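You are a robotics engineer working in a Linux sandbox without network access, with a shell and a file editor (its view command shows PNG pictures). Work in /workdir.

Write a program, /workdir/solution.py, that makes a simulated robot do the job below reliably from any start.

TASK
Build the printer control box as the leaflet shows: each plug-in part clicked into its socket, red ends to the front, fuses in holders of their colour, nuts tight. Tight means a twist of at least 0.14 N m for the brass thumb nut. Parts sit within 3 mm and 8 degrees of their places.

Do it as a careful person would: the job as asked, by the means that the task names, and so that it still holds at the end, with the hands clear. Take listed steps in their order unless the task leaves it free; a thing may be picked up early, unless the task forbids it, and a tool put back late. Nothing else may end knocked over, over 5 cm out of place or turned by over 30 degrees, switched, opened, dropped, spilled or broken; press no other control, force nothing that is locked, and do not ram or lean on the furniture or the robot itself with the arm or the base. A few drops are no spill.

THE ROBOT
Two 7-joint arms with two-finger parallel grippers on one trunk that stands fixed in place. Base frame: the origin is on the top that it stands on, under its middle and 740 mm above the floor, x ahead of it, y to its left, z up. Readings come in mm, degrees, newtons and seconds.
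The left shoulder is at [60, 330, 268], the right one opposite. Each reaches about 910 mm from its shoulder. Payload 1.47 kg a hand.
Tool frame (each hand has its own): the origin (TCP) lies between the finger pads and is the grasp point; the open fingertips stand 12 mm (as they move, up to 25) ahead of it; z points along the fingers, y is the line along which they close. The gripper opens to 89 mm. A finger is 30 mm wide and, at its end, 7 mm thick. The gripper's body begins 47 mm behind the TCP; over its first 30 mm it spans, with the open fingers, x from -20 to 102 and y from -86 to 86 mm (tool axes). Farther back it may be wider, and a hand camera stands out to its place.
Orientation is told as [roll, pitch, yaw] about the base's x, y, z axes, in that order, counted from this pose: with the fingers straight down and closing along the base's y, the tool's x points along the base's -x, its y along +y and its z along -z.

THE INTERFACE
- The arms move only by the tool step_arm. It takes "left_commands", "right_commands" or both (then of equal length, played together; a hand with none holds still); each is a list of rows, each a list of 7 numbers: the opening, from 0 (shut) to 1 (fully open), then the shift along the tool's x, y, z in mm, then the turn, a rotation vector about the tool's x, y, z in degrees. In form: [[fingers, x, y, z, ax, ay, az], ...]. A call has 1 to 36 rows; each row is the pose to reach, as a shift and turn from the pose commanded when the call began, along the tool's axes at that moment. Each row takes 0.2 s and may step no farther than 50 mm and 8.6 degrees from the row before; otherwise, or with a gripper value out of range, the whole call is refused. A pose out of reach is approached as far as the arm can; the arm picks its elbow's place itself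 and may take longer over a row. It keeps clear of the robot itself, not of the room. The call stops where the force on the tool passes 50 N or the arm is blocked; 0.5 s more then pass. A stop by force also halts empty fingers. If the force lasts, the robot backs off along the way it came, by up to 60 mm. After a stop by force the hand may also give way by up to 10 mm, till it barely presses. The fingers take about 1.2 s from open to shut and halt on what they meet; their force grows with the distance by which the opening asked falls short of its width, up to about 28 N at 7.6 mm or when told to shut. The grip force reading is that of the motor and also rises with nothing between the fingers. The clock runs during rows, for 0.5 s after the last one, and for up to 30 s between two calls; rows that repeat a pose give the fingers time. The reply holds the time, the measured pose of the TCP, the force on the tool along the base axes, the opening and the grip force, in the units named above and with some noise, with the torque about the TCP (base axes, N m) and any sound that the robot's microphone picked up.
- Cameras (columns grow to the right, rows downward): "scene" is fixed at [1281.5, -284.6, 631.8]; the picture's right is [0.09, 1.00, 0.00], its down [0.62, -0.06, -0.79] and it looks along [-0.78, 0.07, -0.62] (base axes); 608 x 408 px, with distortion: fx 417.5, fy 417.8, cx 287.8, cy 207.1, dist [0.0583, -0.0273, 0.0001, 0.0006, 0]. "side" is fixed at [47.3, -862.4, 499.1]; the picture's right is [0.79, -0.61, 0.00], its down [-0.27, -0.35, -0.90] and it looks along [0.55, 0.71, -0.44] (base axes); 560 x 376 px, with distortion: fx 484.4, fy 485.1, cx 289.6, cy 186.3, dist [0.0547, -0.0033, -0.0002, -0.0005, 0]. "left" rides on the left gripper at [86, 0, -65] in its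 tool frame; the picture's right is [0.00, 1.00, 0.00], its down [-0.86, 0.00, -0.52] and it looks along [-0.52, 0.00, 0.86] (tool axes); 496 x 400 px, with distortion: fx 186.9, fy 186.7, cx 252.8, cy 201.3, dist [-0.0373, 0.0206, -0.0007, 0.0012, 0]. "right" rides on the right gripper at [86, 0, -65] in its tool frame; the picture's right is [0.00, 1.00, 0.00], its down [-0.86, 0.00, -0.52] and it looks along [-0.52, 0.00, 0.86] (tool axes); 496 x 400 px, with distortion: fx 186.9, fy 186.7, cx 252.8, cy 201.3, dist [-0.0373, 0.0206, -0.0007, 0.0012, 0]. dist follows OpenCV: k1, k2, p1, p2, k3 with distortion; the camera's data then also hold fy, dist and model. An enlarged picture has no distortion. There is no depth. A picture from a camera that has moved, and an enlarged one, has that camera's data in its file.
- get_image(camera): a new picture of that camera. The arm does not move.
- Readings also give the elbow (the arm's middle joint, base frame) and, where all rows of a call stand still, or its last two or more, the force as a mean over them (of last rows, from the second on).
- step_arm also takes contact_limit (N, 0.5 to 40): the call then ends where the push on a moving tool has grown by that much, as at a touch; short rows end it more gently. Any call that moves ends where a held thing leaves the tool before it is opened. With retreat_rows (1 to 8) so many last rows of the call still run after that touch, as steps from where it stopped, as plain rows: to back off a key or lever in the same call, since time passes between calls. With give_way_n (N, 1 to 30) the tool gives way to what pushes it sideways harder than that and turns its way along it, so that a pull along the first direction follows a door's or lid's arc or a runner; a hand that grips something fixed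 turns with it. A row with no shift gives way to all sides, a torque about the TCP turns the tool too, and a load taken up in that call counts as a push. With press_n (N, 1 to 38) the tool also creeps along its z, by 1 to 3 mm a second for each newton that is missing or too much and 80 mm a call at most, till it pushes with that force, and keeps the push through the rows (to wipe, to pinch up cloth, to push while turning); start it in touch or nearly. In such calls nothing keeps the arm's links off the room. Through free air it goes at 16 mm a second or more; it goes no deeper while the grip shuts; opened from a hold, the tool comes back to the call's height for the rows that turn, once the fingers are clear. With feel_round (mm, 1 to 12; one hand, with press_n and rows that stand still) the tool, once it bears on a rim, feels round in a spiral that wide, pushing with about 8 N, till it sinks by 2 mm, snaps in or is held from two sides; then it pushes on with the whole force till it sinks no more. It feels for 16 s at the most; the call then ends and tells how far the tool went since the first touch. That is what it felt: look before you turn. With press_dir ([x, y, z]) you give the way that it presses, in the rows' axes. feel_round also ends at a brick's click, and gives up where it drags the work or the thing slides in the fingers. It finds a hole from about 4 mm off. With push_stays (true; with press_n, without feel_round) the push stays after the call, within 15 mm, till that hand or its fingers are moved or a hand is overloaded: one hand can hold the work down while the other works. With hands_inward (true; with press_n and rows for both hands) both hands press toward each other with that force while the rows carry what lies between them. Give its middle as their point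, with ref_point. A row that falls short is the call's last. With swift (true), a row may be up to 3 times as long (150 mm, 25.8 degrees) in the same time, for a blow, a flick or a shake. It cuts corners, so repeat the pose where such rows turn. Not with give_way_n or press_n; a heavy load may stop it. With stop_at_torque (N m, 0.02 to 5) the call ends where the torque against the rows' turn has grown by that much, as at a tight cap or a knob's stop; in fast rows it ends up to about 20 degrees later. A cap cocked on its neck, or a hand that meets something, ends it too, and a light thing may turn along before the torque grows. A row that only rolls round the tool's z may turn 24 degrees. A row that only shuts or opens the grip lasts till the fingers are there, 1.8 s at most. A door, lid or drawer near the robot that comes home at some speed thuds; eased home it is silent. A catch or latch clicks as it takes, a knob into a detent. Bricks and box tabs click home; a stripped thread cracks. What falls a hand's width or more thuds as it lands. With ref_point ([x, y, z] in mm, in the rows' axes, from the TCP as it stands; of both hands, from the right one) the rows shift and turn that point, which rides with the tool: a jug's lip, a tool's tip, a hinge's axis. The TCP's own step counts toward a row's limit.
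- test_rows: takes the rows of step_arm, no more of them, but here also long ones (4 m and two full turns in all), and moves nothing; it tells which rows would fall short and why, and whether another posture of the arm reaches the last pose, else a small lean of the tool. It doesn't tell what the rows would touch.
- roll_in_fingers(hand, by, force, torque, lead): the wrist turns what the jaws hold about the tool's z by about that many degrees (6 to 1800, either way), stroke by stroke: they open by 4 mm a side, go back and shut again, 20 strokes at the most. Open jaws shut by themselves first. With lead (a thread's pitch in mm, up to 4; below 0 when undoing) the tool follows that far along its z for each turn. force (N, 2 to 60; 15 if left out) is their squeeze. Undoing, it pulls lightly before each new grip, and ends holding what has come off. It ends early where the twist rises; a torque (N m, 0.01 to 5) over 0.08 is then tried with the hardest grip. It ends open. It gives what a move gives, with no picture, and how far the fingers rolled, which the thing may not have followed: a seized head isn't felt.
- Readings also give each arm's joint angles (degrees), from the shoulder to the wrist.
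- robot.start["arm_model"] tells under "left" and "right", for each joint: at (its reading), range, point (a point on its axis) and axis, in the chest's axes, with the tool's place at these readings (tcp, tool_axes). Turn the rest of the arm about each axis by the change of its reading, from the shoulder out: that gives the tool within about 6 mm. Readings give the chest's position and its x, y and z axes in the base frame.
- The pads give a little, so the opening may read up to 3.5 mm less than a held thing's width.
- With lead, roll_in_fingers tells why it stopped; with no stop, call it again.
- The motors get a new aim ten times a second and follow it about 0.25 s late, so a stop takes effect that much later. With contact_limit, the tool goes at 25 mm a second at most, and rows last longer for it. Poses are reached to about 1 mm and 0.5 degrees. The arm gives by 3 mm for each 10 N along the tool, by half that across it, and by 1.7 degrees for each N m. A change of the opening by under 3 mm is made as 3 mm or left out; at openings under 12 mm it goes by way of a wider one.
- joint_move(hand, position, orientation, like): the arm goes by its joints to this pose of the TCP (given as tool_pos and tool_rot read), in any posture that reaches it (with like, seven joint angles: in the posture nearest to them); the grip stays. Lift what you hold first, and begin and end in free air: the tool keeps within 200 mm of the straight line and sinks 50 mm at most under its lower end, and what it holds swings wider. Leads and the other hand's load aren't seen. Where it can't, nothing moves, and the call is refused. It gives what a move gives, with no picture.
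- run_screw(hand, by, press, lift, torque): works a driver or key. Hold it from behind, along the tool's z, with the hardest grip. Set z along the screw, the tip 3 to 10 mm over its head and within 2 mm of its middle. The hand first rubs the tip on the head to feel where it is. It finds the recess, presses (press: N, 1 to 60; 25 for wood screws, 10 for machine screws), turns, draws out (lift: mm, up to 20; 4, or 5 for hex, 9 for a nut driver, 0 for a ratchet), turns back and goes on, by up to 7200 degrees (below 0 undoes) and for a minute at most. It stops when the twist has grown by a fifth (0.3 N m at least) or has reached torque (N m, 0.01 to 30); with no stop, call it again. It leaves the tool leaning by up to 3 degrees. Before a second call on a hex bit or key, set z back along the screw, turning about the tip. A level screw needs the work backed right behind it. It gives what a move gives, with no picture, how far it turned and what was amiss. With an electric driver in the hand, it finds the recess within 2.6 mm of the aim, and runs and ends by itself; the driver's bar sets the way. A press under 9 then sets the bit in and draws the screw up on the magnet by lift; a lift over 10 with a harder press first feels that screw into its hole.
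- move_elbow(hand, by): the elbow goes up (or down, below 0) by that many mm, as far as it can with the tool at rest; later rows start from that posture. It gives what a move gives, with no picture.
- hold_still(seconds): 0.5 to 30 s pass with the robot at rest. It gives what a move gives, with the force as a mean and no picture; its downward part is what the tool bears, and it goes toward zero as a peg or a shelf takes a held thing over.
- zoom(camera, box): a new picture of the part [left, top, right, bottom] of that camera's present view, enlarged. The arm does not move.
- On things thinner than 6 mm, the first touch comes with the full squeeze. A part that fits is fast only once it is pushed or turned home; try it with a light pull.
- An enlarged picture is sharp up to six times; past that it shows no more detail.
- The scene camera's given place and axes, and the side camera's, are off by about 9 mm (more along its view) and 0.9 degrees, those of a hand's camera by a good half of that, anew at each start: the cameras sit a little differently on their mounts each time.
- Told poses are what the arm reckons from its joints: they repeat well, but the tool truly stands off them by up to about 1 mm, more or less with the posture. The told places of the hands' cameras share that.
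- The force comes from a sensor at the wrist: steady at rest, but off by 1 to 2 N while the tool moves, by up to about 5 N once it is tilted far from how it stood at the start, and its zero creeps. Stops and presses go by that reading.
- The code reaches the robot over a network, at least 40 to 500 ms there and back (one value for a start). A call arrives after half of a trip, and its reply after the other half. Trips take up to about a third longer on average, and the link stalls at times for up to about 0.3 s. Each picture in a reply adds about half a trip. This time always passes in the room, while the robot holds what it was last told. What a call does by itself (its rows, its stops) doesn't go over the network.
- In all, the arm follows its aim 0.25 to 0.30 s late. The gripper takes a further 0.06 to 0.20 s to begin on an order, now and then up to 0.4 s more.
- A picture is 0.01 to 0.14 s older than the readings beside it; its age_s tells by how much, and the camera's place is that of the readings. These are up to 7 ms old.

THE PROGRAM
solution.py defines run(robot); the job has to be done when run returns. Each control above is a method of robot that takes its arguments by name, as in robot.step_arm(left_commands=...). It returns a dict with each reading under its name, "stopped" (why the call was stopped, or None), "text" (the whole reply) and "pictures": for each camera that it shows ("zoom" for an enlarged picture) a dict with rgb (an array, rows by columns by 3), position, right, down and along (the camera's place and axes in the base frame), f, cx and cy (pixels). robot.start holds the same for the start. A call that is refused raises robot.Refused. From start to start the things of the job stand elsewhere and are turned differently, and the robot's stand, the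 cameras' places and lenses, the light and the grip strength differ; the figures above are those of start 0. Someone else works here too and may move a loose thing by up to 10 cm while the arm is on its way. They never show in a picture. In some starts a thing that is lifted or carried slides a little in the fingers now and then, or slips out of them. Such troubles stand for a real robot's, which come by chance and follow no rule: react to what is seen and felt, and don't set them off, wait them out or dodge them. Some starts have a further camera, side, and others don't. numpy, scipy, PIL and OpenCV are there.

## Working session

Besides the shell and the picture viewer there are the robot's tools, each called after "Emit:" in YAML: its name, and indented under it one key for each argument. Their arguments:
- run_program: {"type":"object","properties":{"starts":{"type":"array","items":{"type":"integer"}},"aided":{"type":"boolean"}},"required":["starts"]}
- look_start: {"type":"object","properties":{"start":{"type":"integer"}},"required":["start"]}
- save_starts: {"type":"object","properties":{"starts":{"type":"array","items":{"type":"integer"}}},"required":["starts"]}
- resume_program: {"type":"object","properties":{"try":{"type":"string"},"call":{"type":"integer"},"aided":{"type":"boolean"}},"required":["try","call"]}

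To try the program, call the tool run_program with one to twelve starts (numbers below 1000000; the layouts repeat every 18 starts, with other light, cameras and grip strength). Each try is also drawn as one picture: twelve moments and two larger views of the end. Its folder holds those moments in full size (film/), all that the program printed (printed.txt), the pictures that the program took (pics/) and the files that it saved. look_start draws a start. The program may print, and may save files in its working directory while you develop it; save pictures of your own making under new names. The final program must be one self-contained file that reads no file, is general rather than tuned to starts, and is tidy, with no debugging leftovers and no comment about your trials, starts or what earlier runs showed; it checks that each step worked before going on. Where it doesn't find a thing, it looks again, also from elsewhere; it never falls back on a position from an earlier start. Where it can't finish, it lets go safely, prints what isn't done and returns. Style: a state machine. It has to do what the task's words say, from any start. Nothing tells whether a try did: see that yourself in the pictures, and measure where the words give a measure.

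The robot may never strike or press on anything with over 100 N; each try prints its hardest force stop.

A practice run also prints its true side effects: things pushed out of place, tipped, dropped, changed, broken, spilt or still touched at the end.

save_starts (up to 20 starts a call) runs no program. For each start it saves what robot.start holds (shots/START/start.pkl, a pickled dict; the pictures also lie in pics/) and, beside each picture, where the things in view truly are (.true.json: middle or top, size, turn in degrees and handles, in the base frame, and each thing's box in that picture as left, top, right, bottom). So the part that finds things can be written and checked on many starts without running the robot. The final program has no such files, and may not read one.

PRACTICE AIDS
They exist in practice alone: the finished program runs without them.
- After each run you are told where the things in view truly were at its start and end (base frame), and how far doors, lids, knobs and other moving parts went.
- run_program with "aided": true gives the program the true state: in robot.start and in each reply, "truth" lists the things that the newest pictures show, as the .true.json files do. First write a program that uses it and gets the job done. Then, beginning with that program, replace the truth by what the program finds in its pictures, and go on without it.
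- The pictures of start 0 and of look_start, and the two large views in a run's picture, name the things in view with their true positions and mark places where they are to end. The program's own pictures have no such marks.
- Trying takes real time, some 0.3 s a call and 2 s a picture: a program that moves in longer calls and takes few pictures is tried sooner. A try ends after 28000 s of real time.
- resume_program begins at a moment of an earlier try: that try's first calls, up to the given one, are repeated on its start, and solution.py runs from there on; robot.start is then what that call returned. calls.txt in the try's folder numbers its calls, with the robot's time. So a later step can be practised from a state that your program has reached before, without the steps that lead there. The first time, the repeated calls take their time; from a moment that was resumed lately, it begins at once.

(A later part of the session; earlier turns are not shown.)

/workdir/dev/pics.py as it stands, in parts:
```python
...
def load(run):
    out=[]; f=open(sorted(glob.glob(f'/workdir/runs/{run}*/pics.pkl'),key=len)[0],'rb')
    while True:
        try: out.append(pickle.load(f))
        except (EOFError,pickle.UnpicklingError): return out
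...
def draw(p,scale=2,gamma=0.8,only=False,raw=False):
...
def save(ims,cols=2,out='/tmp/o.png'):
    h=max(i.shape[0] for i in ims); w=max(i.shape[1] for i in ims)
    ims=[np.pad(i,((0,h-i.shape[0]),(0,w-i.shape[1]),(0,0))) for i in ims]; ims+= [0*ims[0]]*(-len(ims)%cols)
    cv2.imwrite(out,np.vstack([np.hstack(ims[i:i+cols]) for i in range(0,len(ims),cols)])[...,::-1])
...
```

```bash
cd /workdir && cat dev/show.sh dev/sum.sh; dev/show.sh 027_start198 1020 1110 '' 200 | head -120
```

```text
#!/bin/bash
# show.sh RUN_start from to
awk -v a=$2 -v b=$3 '/^   #/{n=substr($1,2)+0} n>=a&&n<=b' /workdir/runs/$1/log.txt | grep -Ev "${4:-zzzz}" | sed -E 's/^ +//; s/ (step|join) / /; s/ [0-9]+s / /; s/ +/ /g' | cut -c1-${5:-170}
#!/bin/bash
# sum.sh RUN : short digest: setbacks with call numbers
for d in /workdir/runs/$1*; do echo "## $(basename $d)"; awk '/^   #/{n=$1} /^[^ =]/{print n, $0} /REFUSED/{print n, substr($0,1,60)}' $d/log.txt | head -${3:-22} | cut -c1-${2:-110}; done
#1026 travel/swing_to (25.9 -32.5 81.8) F(0.1 0.4 0.6) w88.8 
pic 306 close_views
#1028 travel/swing_to (25.6 -34.7 81.5) F(0.1 0.2 0.3) w88.8 
pic 307 close_views
inspect 0.85 (31.4 -33.6 27.6) t132 y180 err(0.0 0.3 -0.1) tt132
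plan w19 open25 2/50 c10.4 -> (-30.0 140.0 20.0) t180 y-58
#1030 reach/set_opening (25.7 -34.6 81.5) F(0.1 0.2 0.3) w25.5 
#1031 travel/swing_to (32.2 -33.8 77.1) F(-0.2 0.7 0.5) w25.5 
pic 308 refind
refind True 0.64 d(0.1 -0.0 0.1)(0.0 0.0 -0.0) (31.3 -33.7 27.6) t132 y180 err(-0.1 0.3 -0.1) tt132
#1033 grip/approach c3.5 (32.5 -33.9 55.2) F(0.0 0.5 0.5) w25.5 
#1034 grip/approach c3.5 (32.4 -33.8 51.1) F(-0.8 0.4 1.4) w25.5 TOUCH6
yellow fuse: the fingers met something 6 mm above their grasp
#1035 recover/rise (32.1 -33.9 82.8) F(0.1 0.4 0.4) w25.5 
== yellow fuse call 1035 t 1555 cpu 208
#1036 travel/swing_to (23.3 -34.2 99.6) F(0.0 0.8 0.0) w25.5 
#1037 go_to_any/set_opening (24.4 -33.9 99.7) F(-0.1 0.8 0.0) w88.8 
pic 309 close_views
#1039 travel/swing_to (22.5 -33.7 81.6) F(0.1 0.6 0.5) w88.8 
pic 310 close_views
inspect 0.81 (31.5 -33.2 27.4) t132 y-179 err(0.1 0.7 -0.3) tt132
plan w19 open25 2/50 c13.7 -> (-30.0 140.0 20.0) t180 y-58
#1041 reach/set_opening (22.4 -33.2 81.2) F(0.0 0.8 0.4) w25.2 
#1042 travel/swing_to (32.9 -33.6 77.3) F(0.0 0.6 0.7) w25.2 
pic 311 refind
refind True 0.59 d(0.0 -0.7 -0.0)(-0.2 0.0 0.3) (31.5 -34.0 27.4) t132 y-180 err(0.1 0.0 -0.3) tt132
#1044 grip/approach c3.5 (32.3 -34.0 55.2) F(0.1 0.7 0.5) w25.2 
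#1045 grip/approach c3.5 (32.8 -34.1 50.7) F(-0.3 0.4 1.0) w25.2 TOUCH6
yellow fuse: the fingers met something 5 mm above their grasp
#1046 recover/rise (31.7 -34.3 82.7) F(0.1 0.7 0.3) w25.2 
== yellow fuse call 1046 t 1603 cpu 235
#1047 travel/swing_to (25.3 -32.6 81.0) F(0.1 0.6 0.4) w25.2 
#1048 go_to_any/set_opening (25.4 -32.7 80.9) F(0.1 0.6 0.6) w88.5 
pic 312 close_views
#1050 travel/swing_to (25.5 -35.2 81.2) F(0.1 0.7 0.6) w88.5 
pic 313 close_views
inspect 0.84 (31.5 -33.9 27.9) t132 y-180 err(0.2 0.0 0.1) tt132
plan w19 open30 2/50 c15.2 -> (-30.0 140.0 20.0) t180 y-58
#1052 reach/set_opening (25.5 -35.1 81.2) F(0.0 0.6 0.5) w30.8 
#1053 travel/swing_to (32.5 -38.2 77.6) F(0.0 0.6 0.3) w30.8 
pic 314 refind
refind True 0.76 d(-0.1 -0.2 -0.1)(0.1 -0.0 -0.1) (31.7 -34.1 27.9) t132 y-180 err(0.3 -0.2 0.1) tt132
#1055 grip/approach c3.5 (32.9 -37.9 55.9) F(0.0 0.5 0.6) w30.8 
#1056 grip/approach c3.5 (33.2 -37.7 50.2) F(-0.1 0.5 1.1) w30.5 TOUCH7
yellow fuse: the fingers met something 4 mm above their grasp
#1057 recover/rise (32.1 -38.1 82.2) F(0.2 0.7 0.4) w30.8 
== yellow fuse call 1057 t 1647 cpu 265
#1058 travel/swing_to (23.8 -33.6 99.8) F(0.2 0.8 0.8) w30.8 
#1059 go_to_any/set_opening (23.7 -33.6 99.6) F(0.4 0.8 0.8) w88.8 
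pic 315 close_views
#1061 travel/swing_to (22.9 -33.2 81.5) F(0.2 0.7 0.4) w88.8 
pic 316 close_views
inspect 0.89 (32.0 -33.7 27.4) t132 y179 err(0.6 0.3 -0.3) tt132
plan w19 open23 27/75 c16.1 -> (90.0 -110.0 20.0) t180 y-78
#1063 reach/set_opening (22.4 -33.6 81.4) F(0.2 0.7 0.4) w23.2 
#1064 travel/swing_to (20.9 -32.9 77.8) F(0.5 1.2 0.8) w23.2 
pic 317 refind
refind True 0.95 d(0.4 -0.2 0.4)(0.1 0.0 -0.1) (31.4 -33.9 27.4) t132 y179 err(-0.0 0.0 -0.3) tt132
#1066 grip/approach c3.5 (21.0 -33.5 59.0) F(0.3 1.2 0.7) w23.2 
#1067 grip/approach c3.5 (20.8 -34.0 48.8) F(0.3 1.3 0.8) w23.2 
#1068 grip/approach c3.5 (20.2 -34.1 46.2) F(0.3 1.4 0.8) w23.2 
#1069 grip/set_opening (19.9 -33.4 46.2) F(0.3 1.5 0.9) w18.8 
#1070 grip/lift (20.0 -33.5 52.1) F(0.2 1.1 0.6) w18.8 
#1071 lift/rise (19.5 -33.0 84.4) F(0.4 1.1 0.6) w18.8 
pic 318 study_hold
study_hold 0.55 d(tool)(-0.5 0.1 -0.1)(0.0 -0.6 -0.0) w18.8 err(-0.6 -0.4 -0.3) tt132
#1073 carry/travel (20.0 -33.3 134.4) F(0.4 1.0 0.6) w18.8 
#1074 swing_to/swing_to (44.3 -141.5 58.6) F(-0.1 0.2 0.0) w18.8 
#1075 swing_to/swing_to (94.7 -130.7 134.6) F(0.1 1.1 -1.6) w18.8 
#1076 carry/travel (95.0 -131.6 50.1) F(0.1 1.0 -1.5) w18.8 
pic 319 study_hold
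study_hold 0.51 d(tool)(-0.1 0.0 0.1)(0.0 0.6 -0.0) w18.8 err(-0.0 -0.1 0.2) tt180
#1078 set_down/approach c2.5 (94.5 -131.1 27.8) F(0.0 1.0 -1.7) w18.8 
#1079 set_down/approach c2.5 (94.6 -131.3 24.7) F(0.0 1.1 -0.9) w18.8 TOUCH4
#1080 let_go/set_opening (94.6 -131.2 24.7) F(0.2 1.1 -1.6) w28.8 
#1081 set_down/rise (94.4 -131.2 56.1) F(0.1 1.1 -1.7) w28.8 
#1082 go_to_any/travel (93.9 -130.6 119.9) F(0.2 1.0 -2.2) w28.8 
#1083 swing_to/swing_to (71.8 -114.6 76.4) F(0.1 0.6 -0.5) w28.8 
#1084 swing_to/swing_to (90.9 -109.2 120.1) F(0.1 0.6 0.3) w28.8 
#1085 go_to_any/travel (91.5 -108.8 71.1) F(0.3 0.7 0.8) w28.8 
#1086 go_to_any/set_opening (91.3 -108.8 70.6) F(-0.1 0.6 0.4) w88.5 
pic 320 close_views
#1088 travel/swing_to (91.5 -111.5 70.5) F(0.4 0.7 0.2) w88.5 
pic 321 close_views
inspect 0.86 (89.8 -110.3 20.0) t180 y103 err(-0.5 -0.2 -0.1) tt180
plan w6 open16 20/70 c8.3 -> (33.9 -119.2 9.5) t90 y-158
#1090 reach/set_opening (91.2 -111.4 70.8) F(0.2 0.6 0.5) w15.7 
#1091 travel/swing_to (104.4 -107.0 62.2) F(0.3 0.3 0.2) w15.7 
pic 322 refind
refind True 0.79 d(-0.1 -0.3 -0.0)(0.0 -0.1 0.0) (89.5 -110.5 20.0) t180 y103 err(-0.7 -0.4 -0.1) tt180
#1093 grip/approach c3.5 (104.3 -106.7 50.4) F(0.2 0.5 0.2) w15.7 
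#1094 grip/approach c3.5 (103.9 -106.9 33.4) F(0.2 0.5 0.3) w15.7 
#1095 grip/approach c3.5 (104.9 -107.3 30.5) F(0.2 0.4 0.2) w15.7 
#1096 grip/set_opening (104.9 -107.3 30.4) F(0.3 0.3 0.1) w5.6 
#1097 grip/lift (104.6 -107.3 36.7) F(0.1 0.2 0.1) w5.6 
#1098 lift/rise (104.2 -107.2 68.6) F(0.0 0.4 -0.2) w5.6 
pic 323 study_hold
study_hold 0.38 d(tool)(-0.3 0.1 0.0)(-0.0 -0.3 0.0) w5.6 err(-0.8 -0.0 -0.9) tt178
#1100 travel/swing_to (38.2 -128.9 68.7) F(0.2 0.8 -1.7) w5.3 
#1101 carry/travel (38.0 -128.9 51.0) F(0.2 0.8 -1.5) w5.3 
pic 324 study_hold
study_hold 0.45 d(tool)(-0.8 0.1 0.0)(-0.0 -0.4 0.0) w5.3 err(0.2 -0.7 1.1) tt91
#1103 set_down/approach c2.5 (37.6 -128.9 29.4) F(0.2 0.7 -1.5) w5.3 
#1104 set_down/approach c2.5 (37.7 -129.2 27.4) F(0.2 0.8 -0.9) w5.3 TOUCH4
#1105 let_go/set_opening (37.7 -129.2 27.3) F(0.3 0.8 -1.4) w16.0 
#1106 set_down/rise (37.1 -128.3 59.7) F(0.0 0.9 -1.6) w16.0 
#1107 go_to_any/travel (37.2 -128.5 121.5) F(-0.2 0.7 -1.4) w16.0 
#1108 travel/swing_to (30.6 -108.7 121.9) F(0.1 0.6 0.1) w16.0 
#1109 go_to_any/travel (30.2 -108.2 71.2) F(0.1 0.6 0.4) w16.0 
#1110 go_to_any/set_opening (29.9 -109.1 70.9) F(0.1 0.7 0.4) w88.8 
pic 325 close_views
```

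```bash
cd /workdir && dev/show.sh 027_start198 1140 1262 'pic |set_opening|swing_to|go_to_any' 150 | head -110
```

```text
inspect 0.96 (184.7 -65.3 -0.0) t0 y1 err(-0.7 -0.3 -0.1) tt0
plan w6 open16 0/0 c1.6 -> yellow fuse
refind True 0.92 d(-0.2 0.1 0.0)(0.0 0.1 0.0) (184.5 -65.2 0.0) t0 y1 err(-0.9 -0.2 -0.1) tt0
#1148 grip/approach c3.5 (184.4 -65.3 47.3) F(0.2 0.6 0.5) w15.7 
#1149 grip/approach c3.5 (184.3 -65.3 40.9) F(0.1 0.5 0.3) w15.7 
#1150 grip/approach c3.5 (184.7 -65.3 38.0) F(0.1 0.5 0.3) w15.7 
#1152 grip/lift (184.7 -65.2 44.2) F(0.3 0.7 0.2) w5.3 
#1153 lift/rise (184.7 -65.2 76.5) F(0.1 0.6 0.2) w5.3 
study_hold 0.57 d(tool)(-0.2 0.2 -0.0)(-0.0 -0.1 0.0) w5.3 err(-0.7 0.1 -0.5) tt0
#1155 carry/travel (178.3 -65.4 125.6) F(-0.1 0.8 -0.4) w5.3 
#1157 carry/travel (48.8 -31.4 68.7) F(0.2 0.4 0.4) w5.3 
study_hold 0.54 d(tool)(-0.0 0.0 -0.0)(-0.0 -0.1 0.0) w5.3 err(-0.2 -0.2 -0.1) tt0
refind_host 0.56 d(0.3 0.8 0.0)(0.0 -0.0 0.1) (0.5 0.9 10.3) t0 y-0 err(-0.8 -0.2 0.1) tt0
#1160 insert/approach c3.5 (49.2 -30.2 63.3) F(0.2 0.5 0.2) w5.3 
#1161 insert/approach c3.5 (48.6 -30.7 59.6) F(0.3 0.7 0.3) w5.3 
#1162 insert/approach c3.5 (48.1 -31.0 56.6) F(0.2 0.6 0.2) w5.3 TOUCH6
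#1163 insert/press p3.4 (48.8 -29.9 56.4) F(-0.7 -0.8 4.9) w5.3 
#1164 push/press g1.5 p6.4 (48.8 -30.0 56.2) F(-1.1 -0.2 6.2) w5.3 
#1165 push/bear p14.8 (47.9 -30.3 52.4) F(3.7 1.2 10.7) w5.3 
#1166 push/bear p1.37 (47.7 -30.8 51.5) F(0.8 1.3 1.0) w5.3 heard: snap
insert True calls 8 off(0.4 1.0 0.7)
#1167 push/press g1.5 p6.4 (48.2 -30.9 51.5) F(-0.8 0.3 5.7) w5.3 
#1168 push/bear p1.37 (48.2 -31.0 51.5) F(0.2 0.6 0.7) w5.3 
#1170 seat/rise (48.6 -30.5 83.5) F(0.1 0.7 0.3) w16.0 
== red fuse call 1170 t 1854 cpu 308
inspect 0.88 (135.3 -64.6 0.3) t0 y180 err(-0.0 0.5 0.3) tt0
plan w6 open16 0/0 c1.9 -> red fuse
refind True 0.82 d(0.9 0.3 -0.0)(-0.0 0.0 0.2) (134.4 -64.9 0.3) t0 y180 err(-1.0 0.2 0.3) tt0
#1181 grip/approach c3.5 (134.7 -66.8 47.7) F(-0.1 0.7 0.3) w15.7 
#1182 grip/approach c3.5 (134.5 -66.8 40.0) F(0.2 0.6 0.3) w15.7 
#1183 grip/approach c3.5 (134.6 -66.7 36.9) F(0.0 0.5 0.4) w15.7 
#1185 grip/lift (134.8 -66.9 43.5) F(0.2 0.6 0.2) w5.3 
#1186 lift/rise (134.6 -66.9 76.2) F(-0.1 0.4 -0.1) w5.3 
study_hold 0.58 d(tool)(-0.1 0.2 -0.0)(0.0 -0.3 -0.0) w5.3 err(-0.1 0.5 -0.7) tt0
#1188 carry/travel (134.5 -67.3 125.4) F(0.0 0.6 0.2) w0.0 stopped in row 2 (right hand): the held thing left the tool; the commanded pose is now the 
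red fuse: the arm could not rise: stopped in row 2 (right hand): the held thing left the tool; the commanded pose is now the measured one
#1190 recover/rise (134.7 -67.5 157.8) F(0.1 0.3 0.2) w12.0 
discover red(110 -62)0.98
== red fuse call 1203 t 1894 cpu 311
inspect 0.98 (109.8 -72.6 2.8) t90 y-12 err(-0.0 -0.3 -0.2) tt90
plan w20 open36 16/15 c20.3 -> (97.4 -103.2 2.7) t90 y34
#1209 reach/travel (111.0 -62.9 113.5) F(-0.4 0.5 -0.2) w36.1 
#1211 reach/travel (107.1 -61.2 61.2) F(0.3 0.5 0.0) w36.1 
refind True 0.77 d(-0.0 0.0 0.3)(-0.3 0.0 -0.0) (109.8 -72.2 2.8) t90 y-14 err(0.0 0.0 -0.2) tt90
#1213 grip/approach c3.5 (106.6 -61.2 35.8) F(0.3 0.3 0.3) w36.1 
#1214 grip/approach c3.5 (106.9 -60.0 32.6) F(0.0 0.5 -0.1) w36.1 
#1215 grip/approach c3.5 (107.0 -61.1 27.8) F(0.6 0.1 2.5) w36.1 
#1217 grip/lift (106.1 -60.7 32.5) F(0.1 0.3 -0.2) w25.2 
#1218 lift/rise (106.7 -61.1 64.3) F(-0.4 1.1 -2.2) w5.9 
study_hold 0.17 d(tool)(0.0 0.0 0.0)(0.0 0.0 0.0) w5.9 err(8.5 3.3 32.8) tt90
#1220 carry/travel (106.3 -61.7 88.9) F(0.6 0.5 -2.2) w5.6 
red fuse: the arm did not get there: stopped (right hand): the held thing left the tool; the commanded pose is now the measured one
#1223 recover/rise (104.0 -103.6 118.0) F(0.0 0.9 0.0) w12.0 
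discover red(66 -61)0.50
== red fuse call 1248 t 1949 cpu 336
red fuse: the part is not where it was seen
```

```bash
cd /workdir && dev/show.sh 027_start198 1203 1224 'zzz' 150 | grep -E "pic|#1216" ; cat dev/pics.py
```

```text
pic 351 close_views
pic 352 close_views
pic 353 refind
#1216 grip/set_opening (106.5 -62.3 28.3) F(-1.0 -1.6 3.6) w25.2 
pic 354 study_hold
from meas import *
import glob
def load(run):
    out=[]; f=open(sorted(glob.glob(f'/workdir/runs/{run}*/pics.pkl'),key=len)[0],'rb')
    while True:
        try: out.append(pickle.load(f))
        except (EOFError,pickle.UnpicklingError): return out
def view(p): return View(p,p['C'],p['tool'],p['width'])
def draw(p,scale=2,gamma=0.8,only=False,raw=False):
    v=view(p); im=None
    ts=[Thing(KINDS[n],T) for n,T,m in p['things'] or [] if m or not only]
    for t in ([] if raw else ts):
        v.screens=Boxes.join([v.hand]+[o.boxes for o in ts if o is not t])
        if v.shows(v.project(t.middle),-200): im=overlay(t.kind.shape,t.pose,v,scale,gamma=gamma,im=im)
    if im is None: im=cv2.resize((255*(v.rgb/255.)**gamma).astype('uint8'),None,fx=scale,fy=scale,interpolation=cv2.INTER_CUBIC)
    cv2.putText(im,f"{p['n']} {p['tag']}",(5,20),0,0.6,(255,255,0),2)
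    return im
def save(ims,cols=2,out='/tmp/o.png'):
    h=max(i.shape[0] for i in ims); w=max(i.shape[1] for i in ims)
    ims=[np.pad(i,((0,h-i.shape[0]),(0,w-i.shape[1]),(0,0))) for i in ims]; ims+= [0*ims[0]]*(-len(ims)%cols)
    cv2.imwrite(out,np.vstack([np.hstack(ims[i:i+cols]) for i in range(0,len(ims),cols)])[...,::-1])
if __name__=='__main__':
    P=load(sys.argv[1]); sc=float(sys.argv[2])
    ims=[draw(P[int(k.rstrip('r'))],sc,raw=k.endswith('r')) for k in sys.argv[4:]]; save(ims,min(int(sys.argv[3]),len(ims)))
```

```bash
cd /workdir && cat src/n_plan.py
```

```text
# ----------------------------------------------------------------------------
# Planning: a grasp that suits both where a part lies and where it is to go
# ----------------------------------------------------------------------------
GAPS = ((5.0, 0.0), (3.2, 0.6), (2.2, 1.5))  # between pad and part while the hand is open, with their costs
RELEASE_GAP = 2.0
LEAST_OPENING = 12.5
HOVER = 32.0
STRAINS = (5, 10, 40)  # what is asked of the arm, at first and at the most


def opening_for(width, gap):
    return min(max(width + 2 * gap, LEAST_OPENING), FULL_OPENING)


def way_out(tool):
    """Upward, in the plane of the pads."""
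    return unit(EZ - tool[2, 1] * tool[:3, 1])


def lean_of(tools):
    return np.degrees(np.arccos(np.clip(-tools[..., 2, 2], -1, 1)))


@dataclass(eq=False)
class Grasps:
    """All the ways to lay the pads on one handle with the tool turned one way; in the part's frame."""

    kind: Kind
    handle: Handle
    axes: np.ndarray

    @cached_property
    def tool(self):
        return pose((self.handle.low + self.handle.high) / 2 - fingertip(self.handle.width) * self.axes[:, 2], self.axes)

    @cached_property
    def choices(self):
        """The shifts of the tool at which the pads hold enough of the handle and meet nothing else of the part; and their costs."""
        size, width = self.handle.high - self.handle.low, self.handle.width
        steps = [(np.arange(12) - 5.5) / 12 * side if k != self.handle.axis else (0,) for k, side in enumerate(size)]
        face, whole = lattice(*steps) @ self.axes, np.prod(size) / width
        offsets = lattice([x for x in range(-19, 20) if abs(x) > 11 or x % 2 == 0], (0,), np.arange(-9, 12, 0.7))
        covered = ramp(np.minimum(PAD_HALF_WIDTH - np.abs(face[:, 0] - offsets[:, :1]), offsets[:, 2:] - face[:, 2]), 0.3, 2.3)
        areas = covered.mean(1) * whole
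        off_centre = np.abs(covered @ face[:, 0]) / np.maximum(covered.sum(1), 1)
        fingers = hand_boxes(width + 12, width + 0.9).grown((1.2, 0, 1.4)).at(self.tool)
        shifts = offsets @ self.axes.T
        good = (areas > 11) & (fingers.clearance(self.kind.boxes, shifts, 1.0) > 0)
        return shifts[good], (60 / np.maximum(areas, 1) + 0.1 * off_centre + 0.03 * np.abs(offsets[:, 0]))[good]


@cache
def grasps_of(kind):
    found = []
    for handle, angle, sign in itertools.product(kind.handles, range(0, 360, 5), SIGNS):
        across = sign * np.eye(3)[handle.axis]
        along = turn(across, angle) @ np.eye(3)[handle.axis - 1]
        found.append(Grasps(kind, handle, np.column_stack([np.cross(across, along), across, along])))
    return found


@dataclass
class Move:
    """One carry of a part, from its pose to a target pose."""

    start: np.ndarray
    target: np.ndarray
    grasp: np.ndarray  # the tool in the part's frame
    width: float
    opening: float
    cost: float
    postures: tuple  # of the arm, at the start and at the target
    place: object = None  # the place that the part is fitted into; none where it is only set down


@dataclass
class Goal:
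    """Poses, all with the same side up, in which a move may leave a part."""

    targets: np.ndarray
    costs: np.ndarray
    most_lean: float = 76.0
    place: object = None
    suits: object = field(default=lambda k: True)
    known: dict = field(default_factory=dict)  # postures and strains, by grasps


class Planner:
    def __init__(self, kinematics, bench, thing, most_strain=STRAINS[-1]):
        self.kinematics, self.bench, self.kind, self.most_strain = kinematics, bench, thing.kind, most_strain
        self.standing = Boxes.join([bench.standing([thing]), bench.beyond])

    def crowding(self, hand, tool, shifts):
        """The cost of having the hand at each shift from a pose; without end where it does not fit."""
        hand = hand.at(tool)
        costs = np.full(len(shifts), np.inf)
        above = hand.clearance(self.bench.floor, shifts, 3.0)
        fits = above > 0.6
        if fits.any():
            room = hand.clearance(self.standing, shifts[fits], 7.0)
            costs[fits] = np.where(room > 1.0, 4 / np.maximum(room, 1) - 4 / 7 + 0.8 / above[fits], np.inf)
        return costs

    def arm_is_clear(self, joints):
        return link_boxes(self.kinematics.chain(joints)[0][0]).clearance(Boxes.join([self.standing, self.bench.floor]), enough=1.0)[0] > -15

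    def take_costs(self, grasps, gripped, lying):
        """For each choice of the grasps: the cost of taking the part where it lies, and the opening to do it with."""
        shifts, costs = grasps.choices
        tool, width, shifts = gripped @ grasps.tool, grasps.handle.width, shifts @ gripped[:3, :3].T
        spans = [np.abs(apply(inverse(tool) @ T, self.kind.shape.hull)[:, 1]).max() for T in (lying, gripped)]
        openings = np.array([opening_for(width, gap + max(spans[0] - spans[1], 0)) for gap, _ in GAPS]).round(1)
        each = np.full((len(GAPS), len(shifts)), np.inf)
        for k in reversed(range(len(GAPS))):
            each[k] = GAPS[k][1] + self.crowding(hand_boxes(openings[k], width, 6), tool, shifts)
            if each[k].min() == np.inf:
                break
        fingers, part = hand_boxes(openings[0]).at(tool), self.kind.boxes.at(lying)
        for rise in (5, 12, 20) if each.min() < np.inf else ():
            each[:, fingers.clearance(part, shifts + rise * way_out(tool), 1.0) < 0.6] = np.inf
        return costs + each.min(0), openings[each.argmin(0)]

    def release_costs(self, grasps, target):
        """For each choice of the grasps: the cost of letting the part go at a target."""
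        hand = hand_boxes(grasps.handle.width + 2 * RELEASE_GAP, grasps.handle.width, 6)
        return self.crowding(hand, target @ grasps.tool, grasps.choices[0] @ target[:3, :3].T)

    def endings(self, goal, grasps, most_strain):
        """The targets of a goal to which the arm can bring the part with these grasps: each one's index, posture and cost."""
        if grasps not in goal.known:
            samples = goal.targets[::1 if goal.place else 11]
            fits = len(grasps.choices[0]) and any(self.release_costs(grasps, target).min() < np.inf for target in samples)
            goal.known[grasps] = self.kinematics.take_up(goal.targets @ grasps.tool, 12.0) if fits else (None, goal.costs + np.inf)
        postures, strains = goal.known[grasps]
        return [(k, postures[k], strains[k] + goal.costs[k]) for k in np.nonzero(strains < most_strain)[0]]

    def search(self, start, goals, skews=(np.eye(3),), foresight=False):
        """The cheapest move from the start pose to one of the goals; a skew is a turn that the shutting fingers give the part.

        In foresight any move will do, but it has to leave the arm some slack.
        """
        most_strain, options = self.most_strain * (0.7 if foresight else 1), []
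        alongs = np.array([grasps.axes[:, 2] for grasps in grasps_of(self.kind)])
        for spin, skew, goal in itertools.product(self.kind.spins, skews, goals):
            T = self.kind.turned(start, start[:3, :3].T @ skew @ start[:3, :3] @ spin)
            first, last = np.degrees(np.arccos(np.clip(-np.array([T[2, :3], goal.targets[0, 2, :3]]) @ alongs.T, -1, 1)))
            costs = (first / 33) ** 2 + 2 * last / goal.most_lean + 3 * (last / goal.most_lean) ** 4 + angle_between(skew, np.eye(3)) / 5
            options += [(costs[k], grasps_of(self.kind)[k], T, goal) for k in np.nonzero((first < 78) & (last <= goal.most_lean + 1))[0]]
        options = [option for option in options if not foresight or self.endings(option[3], option[1], most_strain)]
        if not options:
            return None
        tools = [T @ grasps.tool for _, grasps, T, _ in options]
        postures, strains = self.kinematics.take_up(tools, 9.0)
        for mishap in self.bench.mishaps:
            if distance(mishap, start) < self.kind.shape.radius + 30:
                strains += [3 * (angle_between(mishap, tool) < 22) for tool in tools]
        bases, moves = strains + [cost + grasps.handle.cost for cost, grasps, *_ in options], []
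        for index in [index for index in np.argsort(bases) if strains[index] < most_strain]:
            (_, grasps, T, goal), base, posture = options[index], bases[index], postures[index]
            if len(moves) >= (1 if foresight else 5) or any(move.cost < base + 1 for move in moves):
                break
            endings = sorted((cost + 0.002 * np.abs(end - posture).max(), k, end) for k, end, cost in self.endings(goal, grasps, most_strain))
            if not endings or not self.arm_is_clear(posture):
                continue
            taking, openings = self.take_costs(grasps, T, start)
            for cost, k, end in itertools.islice((ending for ending in endings if taking.min() < np.inf and goal.suits(ending[1])), 25):
                target = goal.targets[k]
                total = taking + self.release_costs(grasps, target)
                grasp = shifted(grasps.tool, grasps.choices[0][total.argmin()])
                if total.min() < np.inf and self.arm_is_clear(end) and self.can_reach(T @ grasp, posture) and self.can_reach(target @ grasp, end):
                    moves.append(Move(T, target, grasp, grasps.handle.width, openings[total.argmin()], base + cost + total.min(),
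                                      (posture, end), goal.place))
                    break
        return min(moves, key=lambda move: move.cost, default=None)

    def can_reach(self, tool, posture):
        outward = 6 * unit(tool[:3, 3] - self.kinematics.shoulder)
        return self.kinematics.solve([shifted(tool, outward + rise * way_out(tool)) for rise in (0, HOVER)], posture)[1].all()

    def fitted(self, place):
        targets = np.array([self.kind.turned(place.pose, axes) for axes in self.kind.symmetries])
        return [Goal(group, np.zeros(len(group)), place.joint.most_lean, place) for group in np.split(targets, len(self.kind.tops))]

    @cached_property
    def spots(self):
        """Free spots on the kit board to set the part down on, with their costs."""
        radius = self.kind.shape.radius
        inset = 0.6 * radius + 12
        points = apply(self.bench.kit, lattice(*(np.arange(low + inset, high - inset, 10.0) for low, high in BOARD.T), (0,)))
        room = self.standing.distances(points + 3 * EZ).min(1) - radius
        reach = np.linalg.norm((points - self.kinematics.shoulder)[:, :2], axis=1)
        costs = np.where(room > 10, 40 / np.clip(room, 10, 50) + (np.maximum(np.abs(reach - 470) - 110, 0) / 70) ** 2, np.inf)
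        for mishap in self.bench.mishaps:
            costs += 3 * (np.linalg.norm((points - mishap[:3, 3])[:, :2], axis=1) < 45)
        spots = []
        while costs.min() < 12 and len(spots) < 24:
            spots.append((points[costs.argmin()], costs.min()))
            costs = np.where(np.linalg.norm(points - spots[-1][0], axis=1) < 55, np.inf, costs)
        return spots

    def laid_down(self, ups, then=()):
        """For each of these sides, the goal of lying on a free spot with it up, so that one of the later goals is a move away."""
        goals = []
        for up in ups if self.spots else ():
            targets, costs = [], []
            for (spot, cost), yaw in itertools.product(self.spots, range(0, 360, 20)):
                axes = turn(EZ, yaw) @ swing(up, EZ)
                heights = self.kind.shape.hull @ axes[2]
                targets.append(pose(spot - axes @ self.kind.shape.middle * (1, 1, 0) - heights.min() * EZ, axes))
                costs.append(cost + 0.5 * axes[:, 2] @ unit((spot - self.kinematics.shoulder) * (1, 1, 0)))
            goals.append(Goal(np.array(targets), np.array(costs) - min(costs)))
            if then:
                goals[-1].suits = cache(partial(self.leads_to, then, targets))
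        return goals

    def leads_to(self, goals, starts, k):
        return self.search(starts[k], goals, foresight=True)

    def put_back(self, move, joints):
        """The move, ended on a free spot instead, with the part lying as it lay."""
        hand = hand_boxes(move.opening, move.width)
        for goal in self.laid_down([move.start[2, :3]]):
            ends, strains = self.kinematics.take_up(goal.targets @ move.grasp, 12.0)
            for k in np.argsort(goal.costs + strains + 0.01 * np.abs(ends - joints).max(1)):
                if strains[k] < np.inf and hand.at(goal.targets[k] @ move.grasp).clearance(self.standing)[0] > 4 and self.arm_is_clear(ends[k]):
                    return replace(move, target=goal.targets[k], postures=(joints, ends[k]), place=None)
        return replace(move, target=move.start, postures=move.postures[::-1], place=None)

    def elsewhere(self, start, then=()):
        """A move to a free spot that leaves the part lying much as it does; it may turn as the fingers shut."""
        for side in sorted([*np.eye(3), *-np.eye(3)], key=lambda side: -side @ start[2, :3]):
            up = self.kind.settled(side)
            flatten = swing(start[:3, :3] @ up, EZ)
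            tilts = [np.eye(3)] + [flatten] * int(angle_between(flatten, np.eye(3)) > 6)
            skews = [turn(EZ, yaw) @ tilt for yaw in (0, -12, 12, -24, 24, -36, 36) for tilt in tilts]
            move = side @ start[2, :3] > 0.5 and self.search(start, self.laid_down([up], () if side[2] < 0 else then), skews)
            if move:
                return move
        return None

    def plans(self, place, start):
        """Moves that bring the part nearer to its place, or none, in turn: the most direct first."""
        fitted = self.fitted(place)
        yield self.search(start, fitted)
        if "fuse" in self.kind.name:
            upright = [goal for holder in self.bench.free_holders() for goal in self.fitted(holder)]
        else:
            upright = self.laid_down(self.kind.tops, fitted)
        yield self.search(start, upright)
        yield self.search(start, self.laid_down(self.kind.sides, fitted + upright))
        yield self.elsewhere(start, fitted + upright)


def next_move(kinematics, bench, thing, place):
    """A part's next move toward a place, or out of the way if it is not for that place.

    A detour is better than a contorted arm, but not a second detour.
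    """
    planners = [Planner(kinematics, bench, thing, most_strain) for most_strain in STRAINS]
    if thing.kind is not place.kind:
        return next(filter(None, (planner.elsewhere(thing.pose) for planner in planners)), None)
    easy, hard, utmost = (planner.plans(place, thing.pose) for planner in planners)
    order = [easy, easy, hard, hard, easy, easy, hard, hard] if thing.staged else [easy] * 4 + [hard] * 4
    return next(filter(None, map(next, order + [utmost] * 4)), None)
```

```bash
cd /workdir && dev/py pics.py 027_start198 1 2 351 352 353 354
```

```text
(no output)
```

View /tmp/o.png

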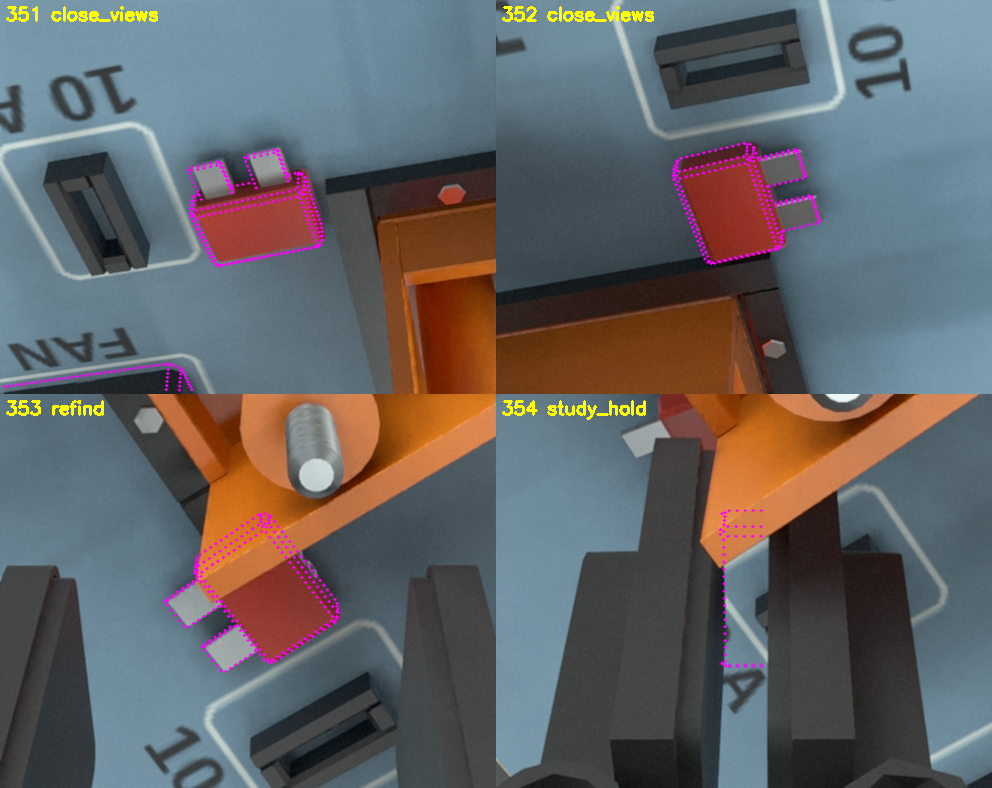

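```bash
cd /workdir && dev/show.sh 027_start209 205 222 'zzz' 150 | tail -14; echo ....; dev/show.sh 027_start209 360 392 'set_opening|close_views' 150 | head -50
```

```text
inspect 1.02 (-116.9 -34.8 8.3) t94 y-85 err(0.9 -0.1 0.3) tt95
plan w13 open19 59/35 c12.9 -> (-79.0 140.9 0.0) t0 y152
#214 reach/set_opening (-113.1 -46.3 86.6) F(0.1 -0.4 -0.4) w19.5 
#215 travel/swing_to (-111.6 -68.1 85.7) F(0.0 -0.6 -0.5) w19.5 
#216 reach/travel (-111.5 -67.7 63.9) F(0.2 -0.5 0.5) w19.5 
pic 78 refind
refind True 0.87 d(0.1 -0.0 1.0)(0.3 -0.0 -0.0) (-116.7 -35.8 8.3) t94 y-84 err(1.2 -1.0 0.3) tt95
#218 grip/approach c3.5 (-110.5 -67.9 58.9) F(0.4 -1.0 0.4) w19.5 TOUCH4
driver 3: the fingers met something 27 mm above their grasp
#219 recover/rise (-112.0 -67.6 90.7) F(0.6 -0.7 -0.4) w19.5 
== driver 3 call 219 t 319 cpu 52
#220 travel/swing_to (-214.5 -108.4 85.2) F(0.1 -0.2 -0.4) w19.5 
#221 go_to_any/set_opening (-214.4 -108.4 85.2) F(0.1 -0.3 -0.4) w88.8 
pic 79 close_views
....
#360 go_to_any/travel (-116.0 -48.4 68.7) F(-0.3 0.0 -0.3) w88.8 
inspect 1.07 (-116.6 -34.4 8.8) t94 y-80 err(1.1 1.3 0.8) tt95
plan w13 open19 19/75 c14.2 -> (81.4 -108.8 -0.0) t0 y-68
#363 reach/travel (-115.7 -48.7 93.7) F(-0.3 -0.3 -0.3) w19.5 
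#364 travel/swing_to (-110.6 -70.0 93.8) F(-0.2 -0.2 -0.7) w19.5 
#365 reach/travel (-109.9 -69.7 62.2) F(-0.2 0.1 -0.5) w19.5 
pic 108 refind
refind True 0.80 d(-0.0 0.4 -0.7)(-0.2 0.0 0.1) (-117.1 -33.9 8.8) t94 y-80 err(0.5 1.9 0.8) tt95
#367 grip/approach c3.5 (-109.8 -70.3 60.1) F(-0.5 -0.3 0.1) w19.5 TOUCH3
driver 5: the fingers met something 29 mm above their grasp
#368 recover/rise (-110.7 -69.7 92.4) F(-0.4 0.0 -0.9) w19.5 
== driver 5 call 368 t 553 cpu 65
#369 travel/swing_to (-114.1 -42.8 87.5) F(-0.3 0.3 -0.4) w19.5 
#372 travel/swing_to (-113.8 -45.9 87.2) F(-0.4 -0.1 -0.5) w88.4 
inspect 1.01 (-116.7 -34.9 8.2) t94 y-88 err(0.9 0.9 0.2) tt95
plan w13 open19 54/40 c16.6 -> (-79.0 140.9 0.0) t0 y152
#375 travel/swing_to (-111.8 -67.3 87.5) F(-0.5 -0.2 -0.1) w19.1 
#376 reach/travel (-111.1 -67.3 63.5) F(-0.2 -0.2 -0.3) w19.1 
pic 111 refind
refind True 0.85 d(0.0 0.1 0.4)(0.6 0.0 -0.1) (-116.7 -35.4 8.2) t94 y-87 err(1.0 0.4 0.2) tt95
#378 grip/approach c3.5 (-110.8 -67.4 59.5) F(-0.7 -0.7 0.6) w19.1 TOUCH4
driver 5: the fingers met something 28 mm above their grasp
#379 recover/rise (-111.9 -67.4 91.1) F(-0.3 -0.2 -0.6) w19.1 
== driver 5 call 379 t 572 cpu 67
#380 travel/swing_to (-115.5 -44.9 86.3) F(0.0 -0.2 -0.5) w19.1 
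#383 travel/swing_to (-115.4 -47.9 68.5) F(-0.3 -0.5 -0.3) w88.8 
inspect 1.09 (-116.8 -34.4 8.8) t95 y-79 err(0.9 1.3 0.7) tt95
plan w13 open19 20/75 c17.7 -> (81.4 -108.8 -0.0) t0 y-68
#386 reach/travel (-116.0 -47.7 93.1) F(0.0 -0.2 -0.3) w19.5 
#387 travel/swing_to (-109.9 -69.9 93.7) F(-0.4 0.0 -0.1) w19.5 
#388 reach/travel (-110.1 -70.3 62.4) F(-0.6 -0.2 -0.7) w19.5 
pic 114 refind
refind True 1.05 d(0.0 0.5 0.8)(-0.0 -0.1 0.1) (-117.2 -35.3 8.7) t95 y-80 err(0.5 0.5 0.7) tt95
#390 grip/approach c3.5 (-110.4 -70.8 57.5) F(0.0 -1.1 -0.5) w19.5 TOUCH4
driver 5: the fingers met something 27 mm above their grasp
#391 recover/rise (-110.3 -70.2 89.5) F(-0.4 -0.3 -0.6) w19.5 
== driver 5 call 391 t 592 cpu 68
#392 travel/swing_to (-114.9 -44.2 87.0) F(-0.2 0.1 -0.8) w19.5 
```

```bash
cd /workdir && dev/show.sh 027_start205 762 772 'zzz' 150 | tail -12; echo ....; dev/show.sh 027_start205 840 910 'set_opening|close_views|swing_to' 150 | head -60
```

```text
inspect 0.94 (168.4 3.8 6.5) t91 y-127 err(-0.3 0.2 0.1) tt92
plan w15 open25 16/75 c9.4 -> (220.1 -110.0 0.0) t0 y174
#766 reach/set_opening (160.5 7.8 67.1) F(0.2 -0.9 0.3) w25.4 
#767 travel/swing_to (149.7 17.3 64.1) F(0.1 -0.1 0.4) w25.4 
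pic 185 refind
refind True 0.83 d(-0.2 0.0 -0.0)(0.1 -0.1 -0.0) (168.5 3.9 6.5) t91 y-127 err(-0.1 0.4 0.1) tt92
#769 grip/approach c3.5 (149.7 17.7 42.8) F(0.1 0.0 0.7) w25.4 
#770 grip/approach c3.5 (150.1 18.2 39.4) F(-0.1 -0.1 1.4) w25.4 TOUCH7
terminal 2: the fingers met something 8 mm above their grasp
#771 recover/rise (149.6 17.8 71.4) F(-0.2 -0.1 0.3) w25.4 
== terminal 2 call 771 t 1261 cpu 134
#772 go_to_any/travel (149.5 17.6 120.7) F(-0.2 -0.2 0.1) w25.4 
....
inspect 0.98 (168.6 3.8 6.5) t91 y-127 err(-0.1 0.2 0.1) tt92
plan w15 open25 16/75 c11.7 -> (0.2 -110.0 -0.0) t0 y-166
pic 199 refind
refind True 0.82 d(0.0 0.0 0.0)(0.1 0.1 0.0) (168.5 3.8 6.5) t91 y-127 err(-0.1 0.2 0.1) tt92
#847 grip/approach c3.5 (149.8 17.6 42.4) F(0.2 -0.2 0.4) w25.0 
#848 grip/approach c3.5 (149.6 17.8 39.5) F(-0.1 0.1 0.4) w25.0 TOUCH6
terminal 3: the fingers met something 8 mm above their grasp
#849 recover/rise (149.5 17.3 70.9) F(0.0 -0.4 0.5) w25.0 
== terminal 3 call 849 t 1391 cpu 141
inspect 0.96 (168.2 3.9 6.5) t91 y-126 err(-0.4 0.3 0.1) tt92
plan w15 open25 16/75 c14.7 -> (0.2 -110.0 -0.0) t0 y-166
pic 202 refind
refind True 0.81 d(-0.1 0.0 -0.6)(0.0 -0.2 -0.0) (168.8 3.6 6.5) t91 y-127 err(0.2 0.1 0.1) tt92
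#858 grip/approach c3.5 (149.9 17.1 42.5) F(0.1 -0.2 0.9) w25.4 
#859 grip/approach c3.5 (150.4 17.5 39.3) F(0.1 -0.1 1.0) w25.4 TOUCH6
terminal 3: the fingers met something 8 mm above their grasp
#860 recover/rise (150.2 17.4 71.3) F(0.1 -0.3 0.4) w25.4 
== terminal 3 call 860 t 1416 cpu 144
inspect 0.98 (168.3 3.5 6.5) t91 y-127 err(-0.3 -0.0 0.1) tt92
plan w15 open25 16/75 c17.7 -> (0.2 -110.0 -0.0) t0 y-166
pic 205 refind
refind True 0.81 d(-0.4 0.0 -0.3)(0.1 0.1 0.0) (168.7 3.7 6.5) t91 y-127 err(0.1 0.1 0.1) tt92
#869 grip/approach c3.5 (149.7 17.1 42.3) F(0.0 -0.2 0.7) w24.6 
#870 grip/approach c3.5 (150.0 17.3 39.2) F(-1.0 -0.5 1.7) w24.6 TOUCH6
terminal 3: the fingers met something 8 mm above their grasp
#871 recover/rise (150.0 17.4 70.9) F(-0.1 0.1 0.1) w24.6 
== terminal 3 call 871 t 1436 cpu 146
inspect 0.96 (168.5 3.9 6.5) t91 y-127 err(-0.1 0.3 0.1) tt92
plan w15 open25 1/1 c1.2 -> (-20.2 144.3 6.5) t91 y-66
pic 208 refind
refind True 1.00 d(0.5 0.0 0.3)(-0.1 -0.1 0.0) (168.0 3.7 6.5) t91 y-127 err(-0.7 0.1 0.1) tt92
#880 grip/approach c3.5 (156.6 12.4 40.0) F(0.1 -0.5 0.6) w24.6 
#881 grip/approach c3.5 (156.9 12.2 36.7) F(0.5 -0.4 1.5) w24.6 TOUCH7
terminal 3: the fingers met something 8 mm above their grasp
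#882 recover/rise (155.8 11.9 68.4) F(0.4 -0.5 0.3) w24.6 
== terminal 3 call 882 t 1458 cpu 149
inspect 0.98 (168.4 3.5 6.5) t91 y-127 err(-0.2 -0.0 0.1) tt92
plan w15 open25 9/9 c2.1 -> (-19.8 137.1 6.5) t91 y-106
pic 211 refind
refind True 0.86 d(-0.1 0.0 -0.2)(0.1 0.1 0.0) (168.6 3.5 6.5) t91 y-127 err(0.0 -0.0 0.1) tt92
#891 grip/approach c3.5 (160.3 9.5 41.5) F(0.2 -0.8 0.8) w25.4 
#892 grip/approach c3.5 (160.1 9.6 33.6) F(-0.6 -0.7 1.5) w25.4 
#893 grip/approach c3.5 (160.2 9.6 33.6) F(-0.2 -1.0 1.5) w25.4 TOUCH4
terminal 3: the fingers met something 3 mm above their grasp
#894 recover/rise (160.3 9.5 65.7) F(0.0 -0.8 0.6) w25.4 
== terminal 3 call 894 t 1479 cpu 152
inspect 0.96 (168.4 3.9 6.5) t91 y-127 err(-0.3 0.3 0.1) tt92
plan w21 open31 1/1 c2.4 -> (-20.2 144.3 6.5) t91 y-66
pic 214 refind
refind True 0.99 d(0.8 0.0 -0.5)(-0.0 -0.2 0.0) (168.3 3.0 6.5) t91 y-127 err(-0.3 -0.6 0.1) tt92
#903 grip/approach c3.5 (159.2 9.2 39.2) F(0.2 -0.5 0.8) w30.4 
#904 grip/approach c3.5 (159.5 9.5 32.1) F(0.3 -0.5 0.5) w30.4 
#905 grip/approach c3.5 (159.3 9.4 28.7) F(0.3 -0.5 0.8) w30.4 
#907 grip/lift (159.3 9.4 34.2) F(0.0 -0.5 0.6) w20.7 
#908 lift/rise (159.2 10.2 67.0) F(0.0 -0.6 0.3) w20.7 
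pic 215 study_hold
study_hold 0.57 d(tool)(-0.2 0.3 -0.0)(-0.0 -0.2 0.0) w20.7 err(-0.3 -0.1 -0.1) tt92
#910 carry/travel (158.9 10.6 91.5) F(0.0 -0.5 0.8) w20.7 
```

```bash
cd /workdir && cat > dev/mp.py <<'EOF'
"""mp.py scale cols RUN:n[r] ...  -> /tmp/o.png"""
from pics import *
sc=float(sys.argv[1]); cache={}; ims=[]
for a in sys.argv[3:]:
    run,ks=a.split(':')
    P=load(run)
    for k in ks.split(','): ims.append(draw(P[int(k.rstrip('r'))],sc,raw=k.endswith('r')))
save(ims,min(int(sys.argv[2]),len(ims)))
EOF
dev/py mp.py 0.9 3 027_start205:206,207,208 027_start209:76,77,78; cat src/g_boxes.py
```

```text
# ----------------------------------------------------------------------------
# Clearance between sets of oriented boxes
# ----------------------------------------------------------------------------
@dataclass
class Boxes:
    centres: np.ndarray
    axes: np.ndarray
    halves: np.ndarray

    @staticmethod
    def around(solids):
        low, high = (np.array([f(solid.corners, axis=0) for solid in solids]) for f in (np.min, np.max))
        return Boxes((low + high) / 2, np.tile(np.eye(3), (len(low), 1, 1)), (high - low) / 2)

    @staticmethod
    def join(sets):
        return Boxes(*(np.concatenate([getattr(s, name) for s in sets]) for name in ("centres", "axes", "halves")))

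    def at(self, T):
        return Boxes(apply(T, self.centres), T[:3, :3] @ self.axes, self.halves)

    def grown(self, by):
        return Boxes(self.centres, self.axes, self.halves + by)

    def only(self, chosen):
        return Boxes(self.centres[chosen], self.axes[chosen], self.halves[chosen])

    def hides(self, points, eye):
        """Whether a box lies between each point and the eye."""
        hidden = np.zeros(len(points), bool)
        if not len(points):
            return hidden
        middle = points.mean(0)
        reach = np.linalg.norm(points - middle, axis=1).max() + np.linalg.norm(eye - middle) / 20
        for k in np.nonzero(self.distances(np.linspace(middle, eye, 11)).min(0) < reach)[0]:
            start, way = (eye - self.centres[k]) @ self.axes[k], (points - eye) @ self.axes[k] + 1e-9
            if np.any(np.abs(start) > self.halves[k]):
                a, b = (-self.halves[k] - start) / way, (self.halves[k] - start) / way
                hidden |= np.minimum(a, b).max(1, initial=0) < np.maximum(a, b).min(1, initial=1)
        return hidden

    def distances(self, points):
        """From each point to each box."""
        local = np.einsum("pbi,bij->pbj", points[:, None] - self.centres, self.axes)
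        return np.linalg.norm(np.maximum(np.abs(local) - self.halves, 0), axis=2)

    def clearance(self, others, shifts=np.zeros((1, 3)), enough=25.0):
        """The gap to the other boxes, for each shift of these; below zero they overlap."""
        sweep = np.linalg.norm(self.halves, axis=1) + np.linalg.norm(shifts, axis=1).max() + enough
        i, j = np.nonzero(others.distances(self.centres) < sweep[:, None])
        A, B = self.axes[i].transpose(0, 2, 1), others.axes[j].transpose(0, 2, 1)
        skew = np.cross(A[:, :, None], B[:, None]).reshape(-1, 9, 3)
        length = np.linalg.norm(skew, axis=2, keepdims=True)
        lines = np.concatenate([A, B, np.where(length > 1e-3, skew / np.maximum(length, 1e-3), A[:, :1])], 1)
        spans = (np.abs(lines @ self.axes[i]) @ self.halves[i, :, None] + np.abs(lines @ others.axes[j]) @ others.halves[j, :, None])
        apart = lines @ (self.centres[i] - others.centres[j])[:, :, None]
        near = (np.abs(apart) - spans).max((1, 2), initial=-np.inf) < np.linalg.norm(shifts, axis=1).max() + enough
        return (np.abs(apart[near] + lines[near] @ shifts.T) - spans[near]).max(1).min(0, initial=enough)


# ----------------------------------------------------------------------------
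# The hand's and the arm's bulk
# ----------------------------------------------------------------------------
FULL_OPENING = 89.0
PAD_HALF_WIDTH = 15.0
CAMERA_MOUNT = pose([86, 0, -65], np.array([[0, 1, 0], [-0.856, 0, -0.517], [-0.517, 0, 0.856]]).T)


def fingertip(opening):
    """How far the fingertips stand ahead of the TCP; they swing on 55 mm links."""
    return np.sqrt(55**2 - ((opening - 18) / 2) ** 2) - 29.8


@lru_cache(256)
def hand_boxes(opening, shut_to=None, spare=0.0):
    """The hand in its own frame, with the room that the fingers sweep while they shut, and room to spare behind them."""
    shut_to = opening if shut_to is None else shut_to
    tip, inner, outer = max(fingertip(opening), fingertip(shut_to)), shut_to / 2, opening / 2
    solids = [block("", 46, 110, (-77, -44)), block("", 82, 136, (-150, -74)), block("", (20, 104), 60, (-130, -52)),
              block("", (60, 120), 60, (-115, -72)), block("", 96, 96, (-295, -150))]
    for sign in SIGNS:
        for width, thick, zs in ((2 * PAD_HALF_WIDTH, 7.2, (tip - 3, tip)), (32, 8.2, (tip - 17, tip - 3)), (32, 11, (tip - 42, tip - 17)),
                                 (20, 18, (tip - 42, tip - 27)), (34, 35, (tip - 62, tip - 42)), (34, 43, (-95, tip - 58))):
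            solids.append(block("", width, sorted((sign * inner, sign * (outer + thick))), zs))
    boxes = Boxes.around(solids)
    return boxes.grown(spare * ramp(tip - boxes.centres[:, 2:], 35, 85))


def link_boxes(points):
    """The elbow, the forearm and the wrist, from the arm's joint points."""
    sets = []
    for a, b, radius in ((points[2], points[3], 70), (points[3], points[4], 52), (points[4], points[4] + (points[6] - points[4]) / 3, 50)):
        bar = Boxes.around([block("", 2 * radius, 2 * radius, (-radius, np.linalg.norm(b - a) + radius))])
        sets.append(bar.at(pose(a, swing(EZ, b - a))))
    return Boxes.join(sets)
```

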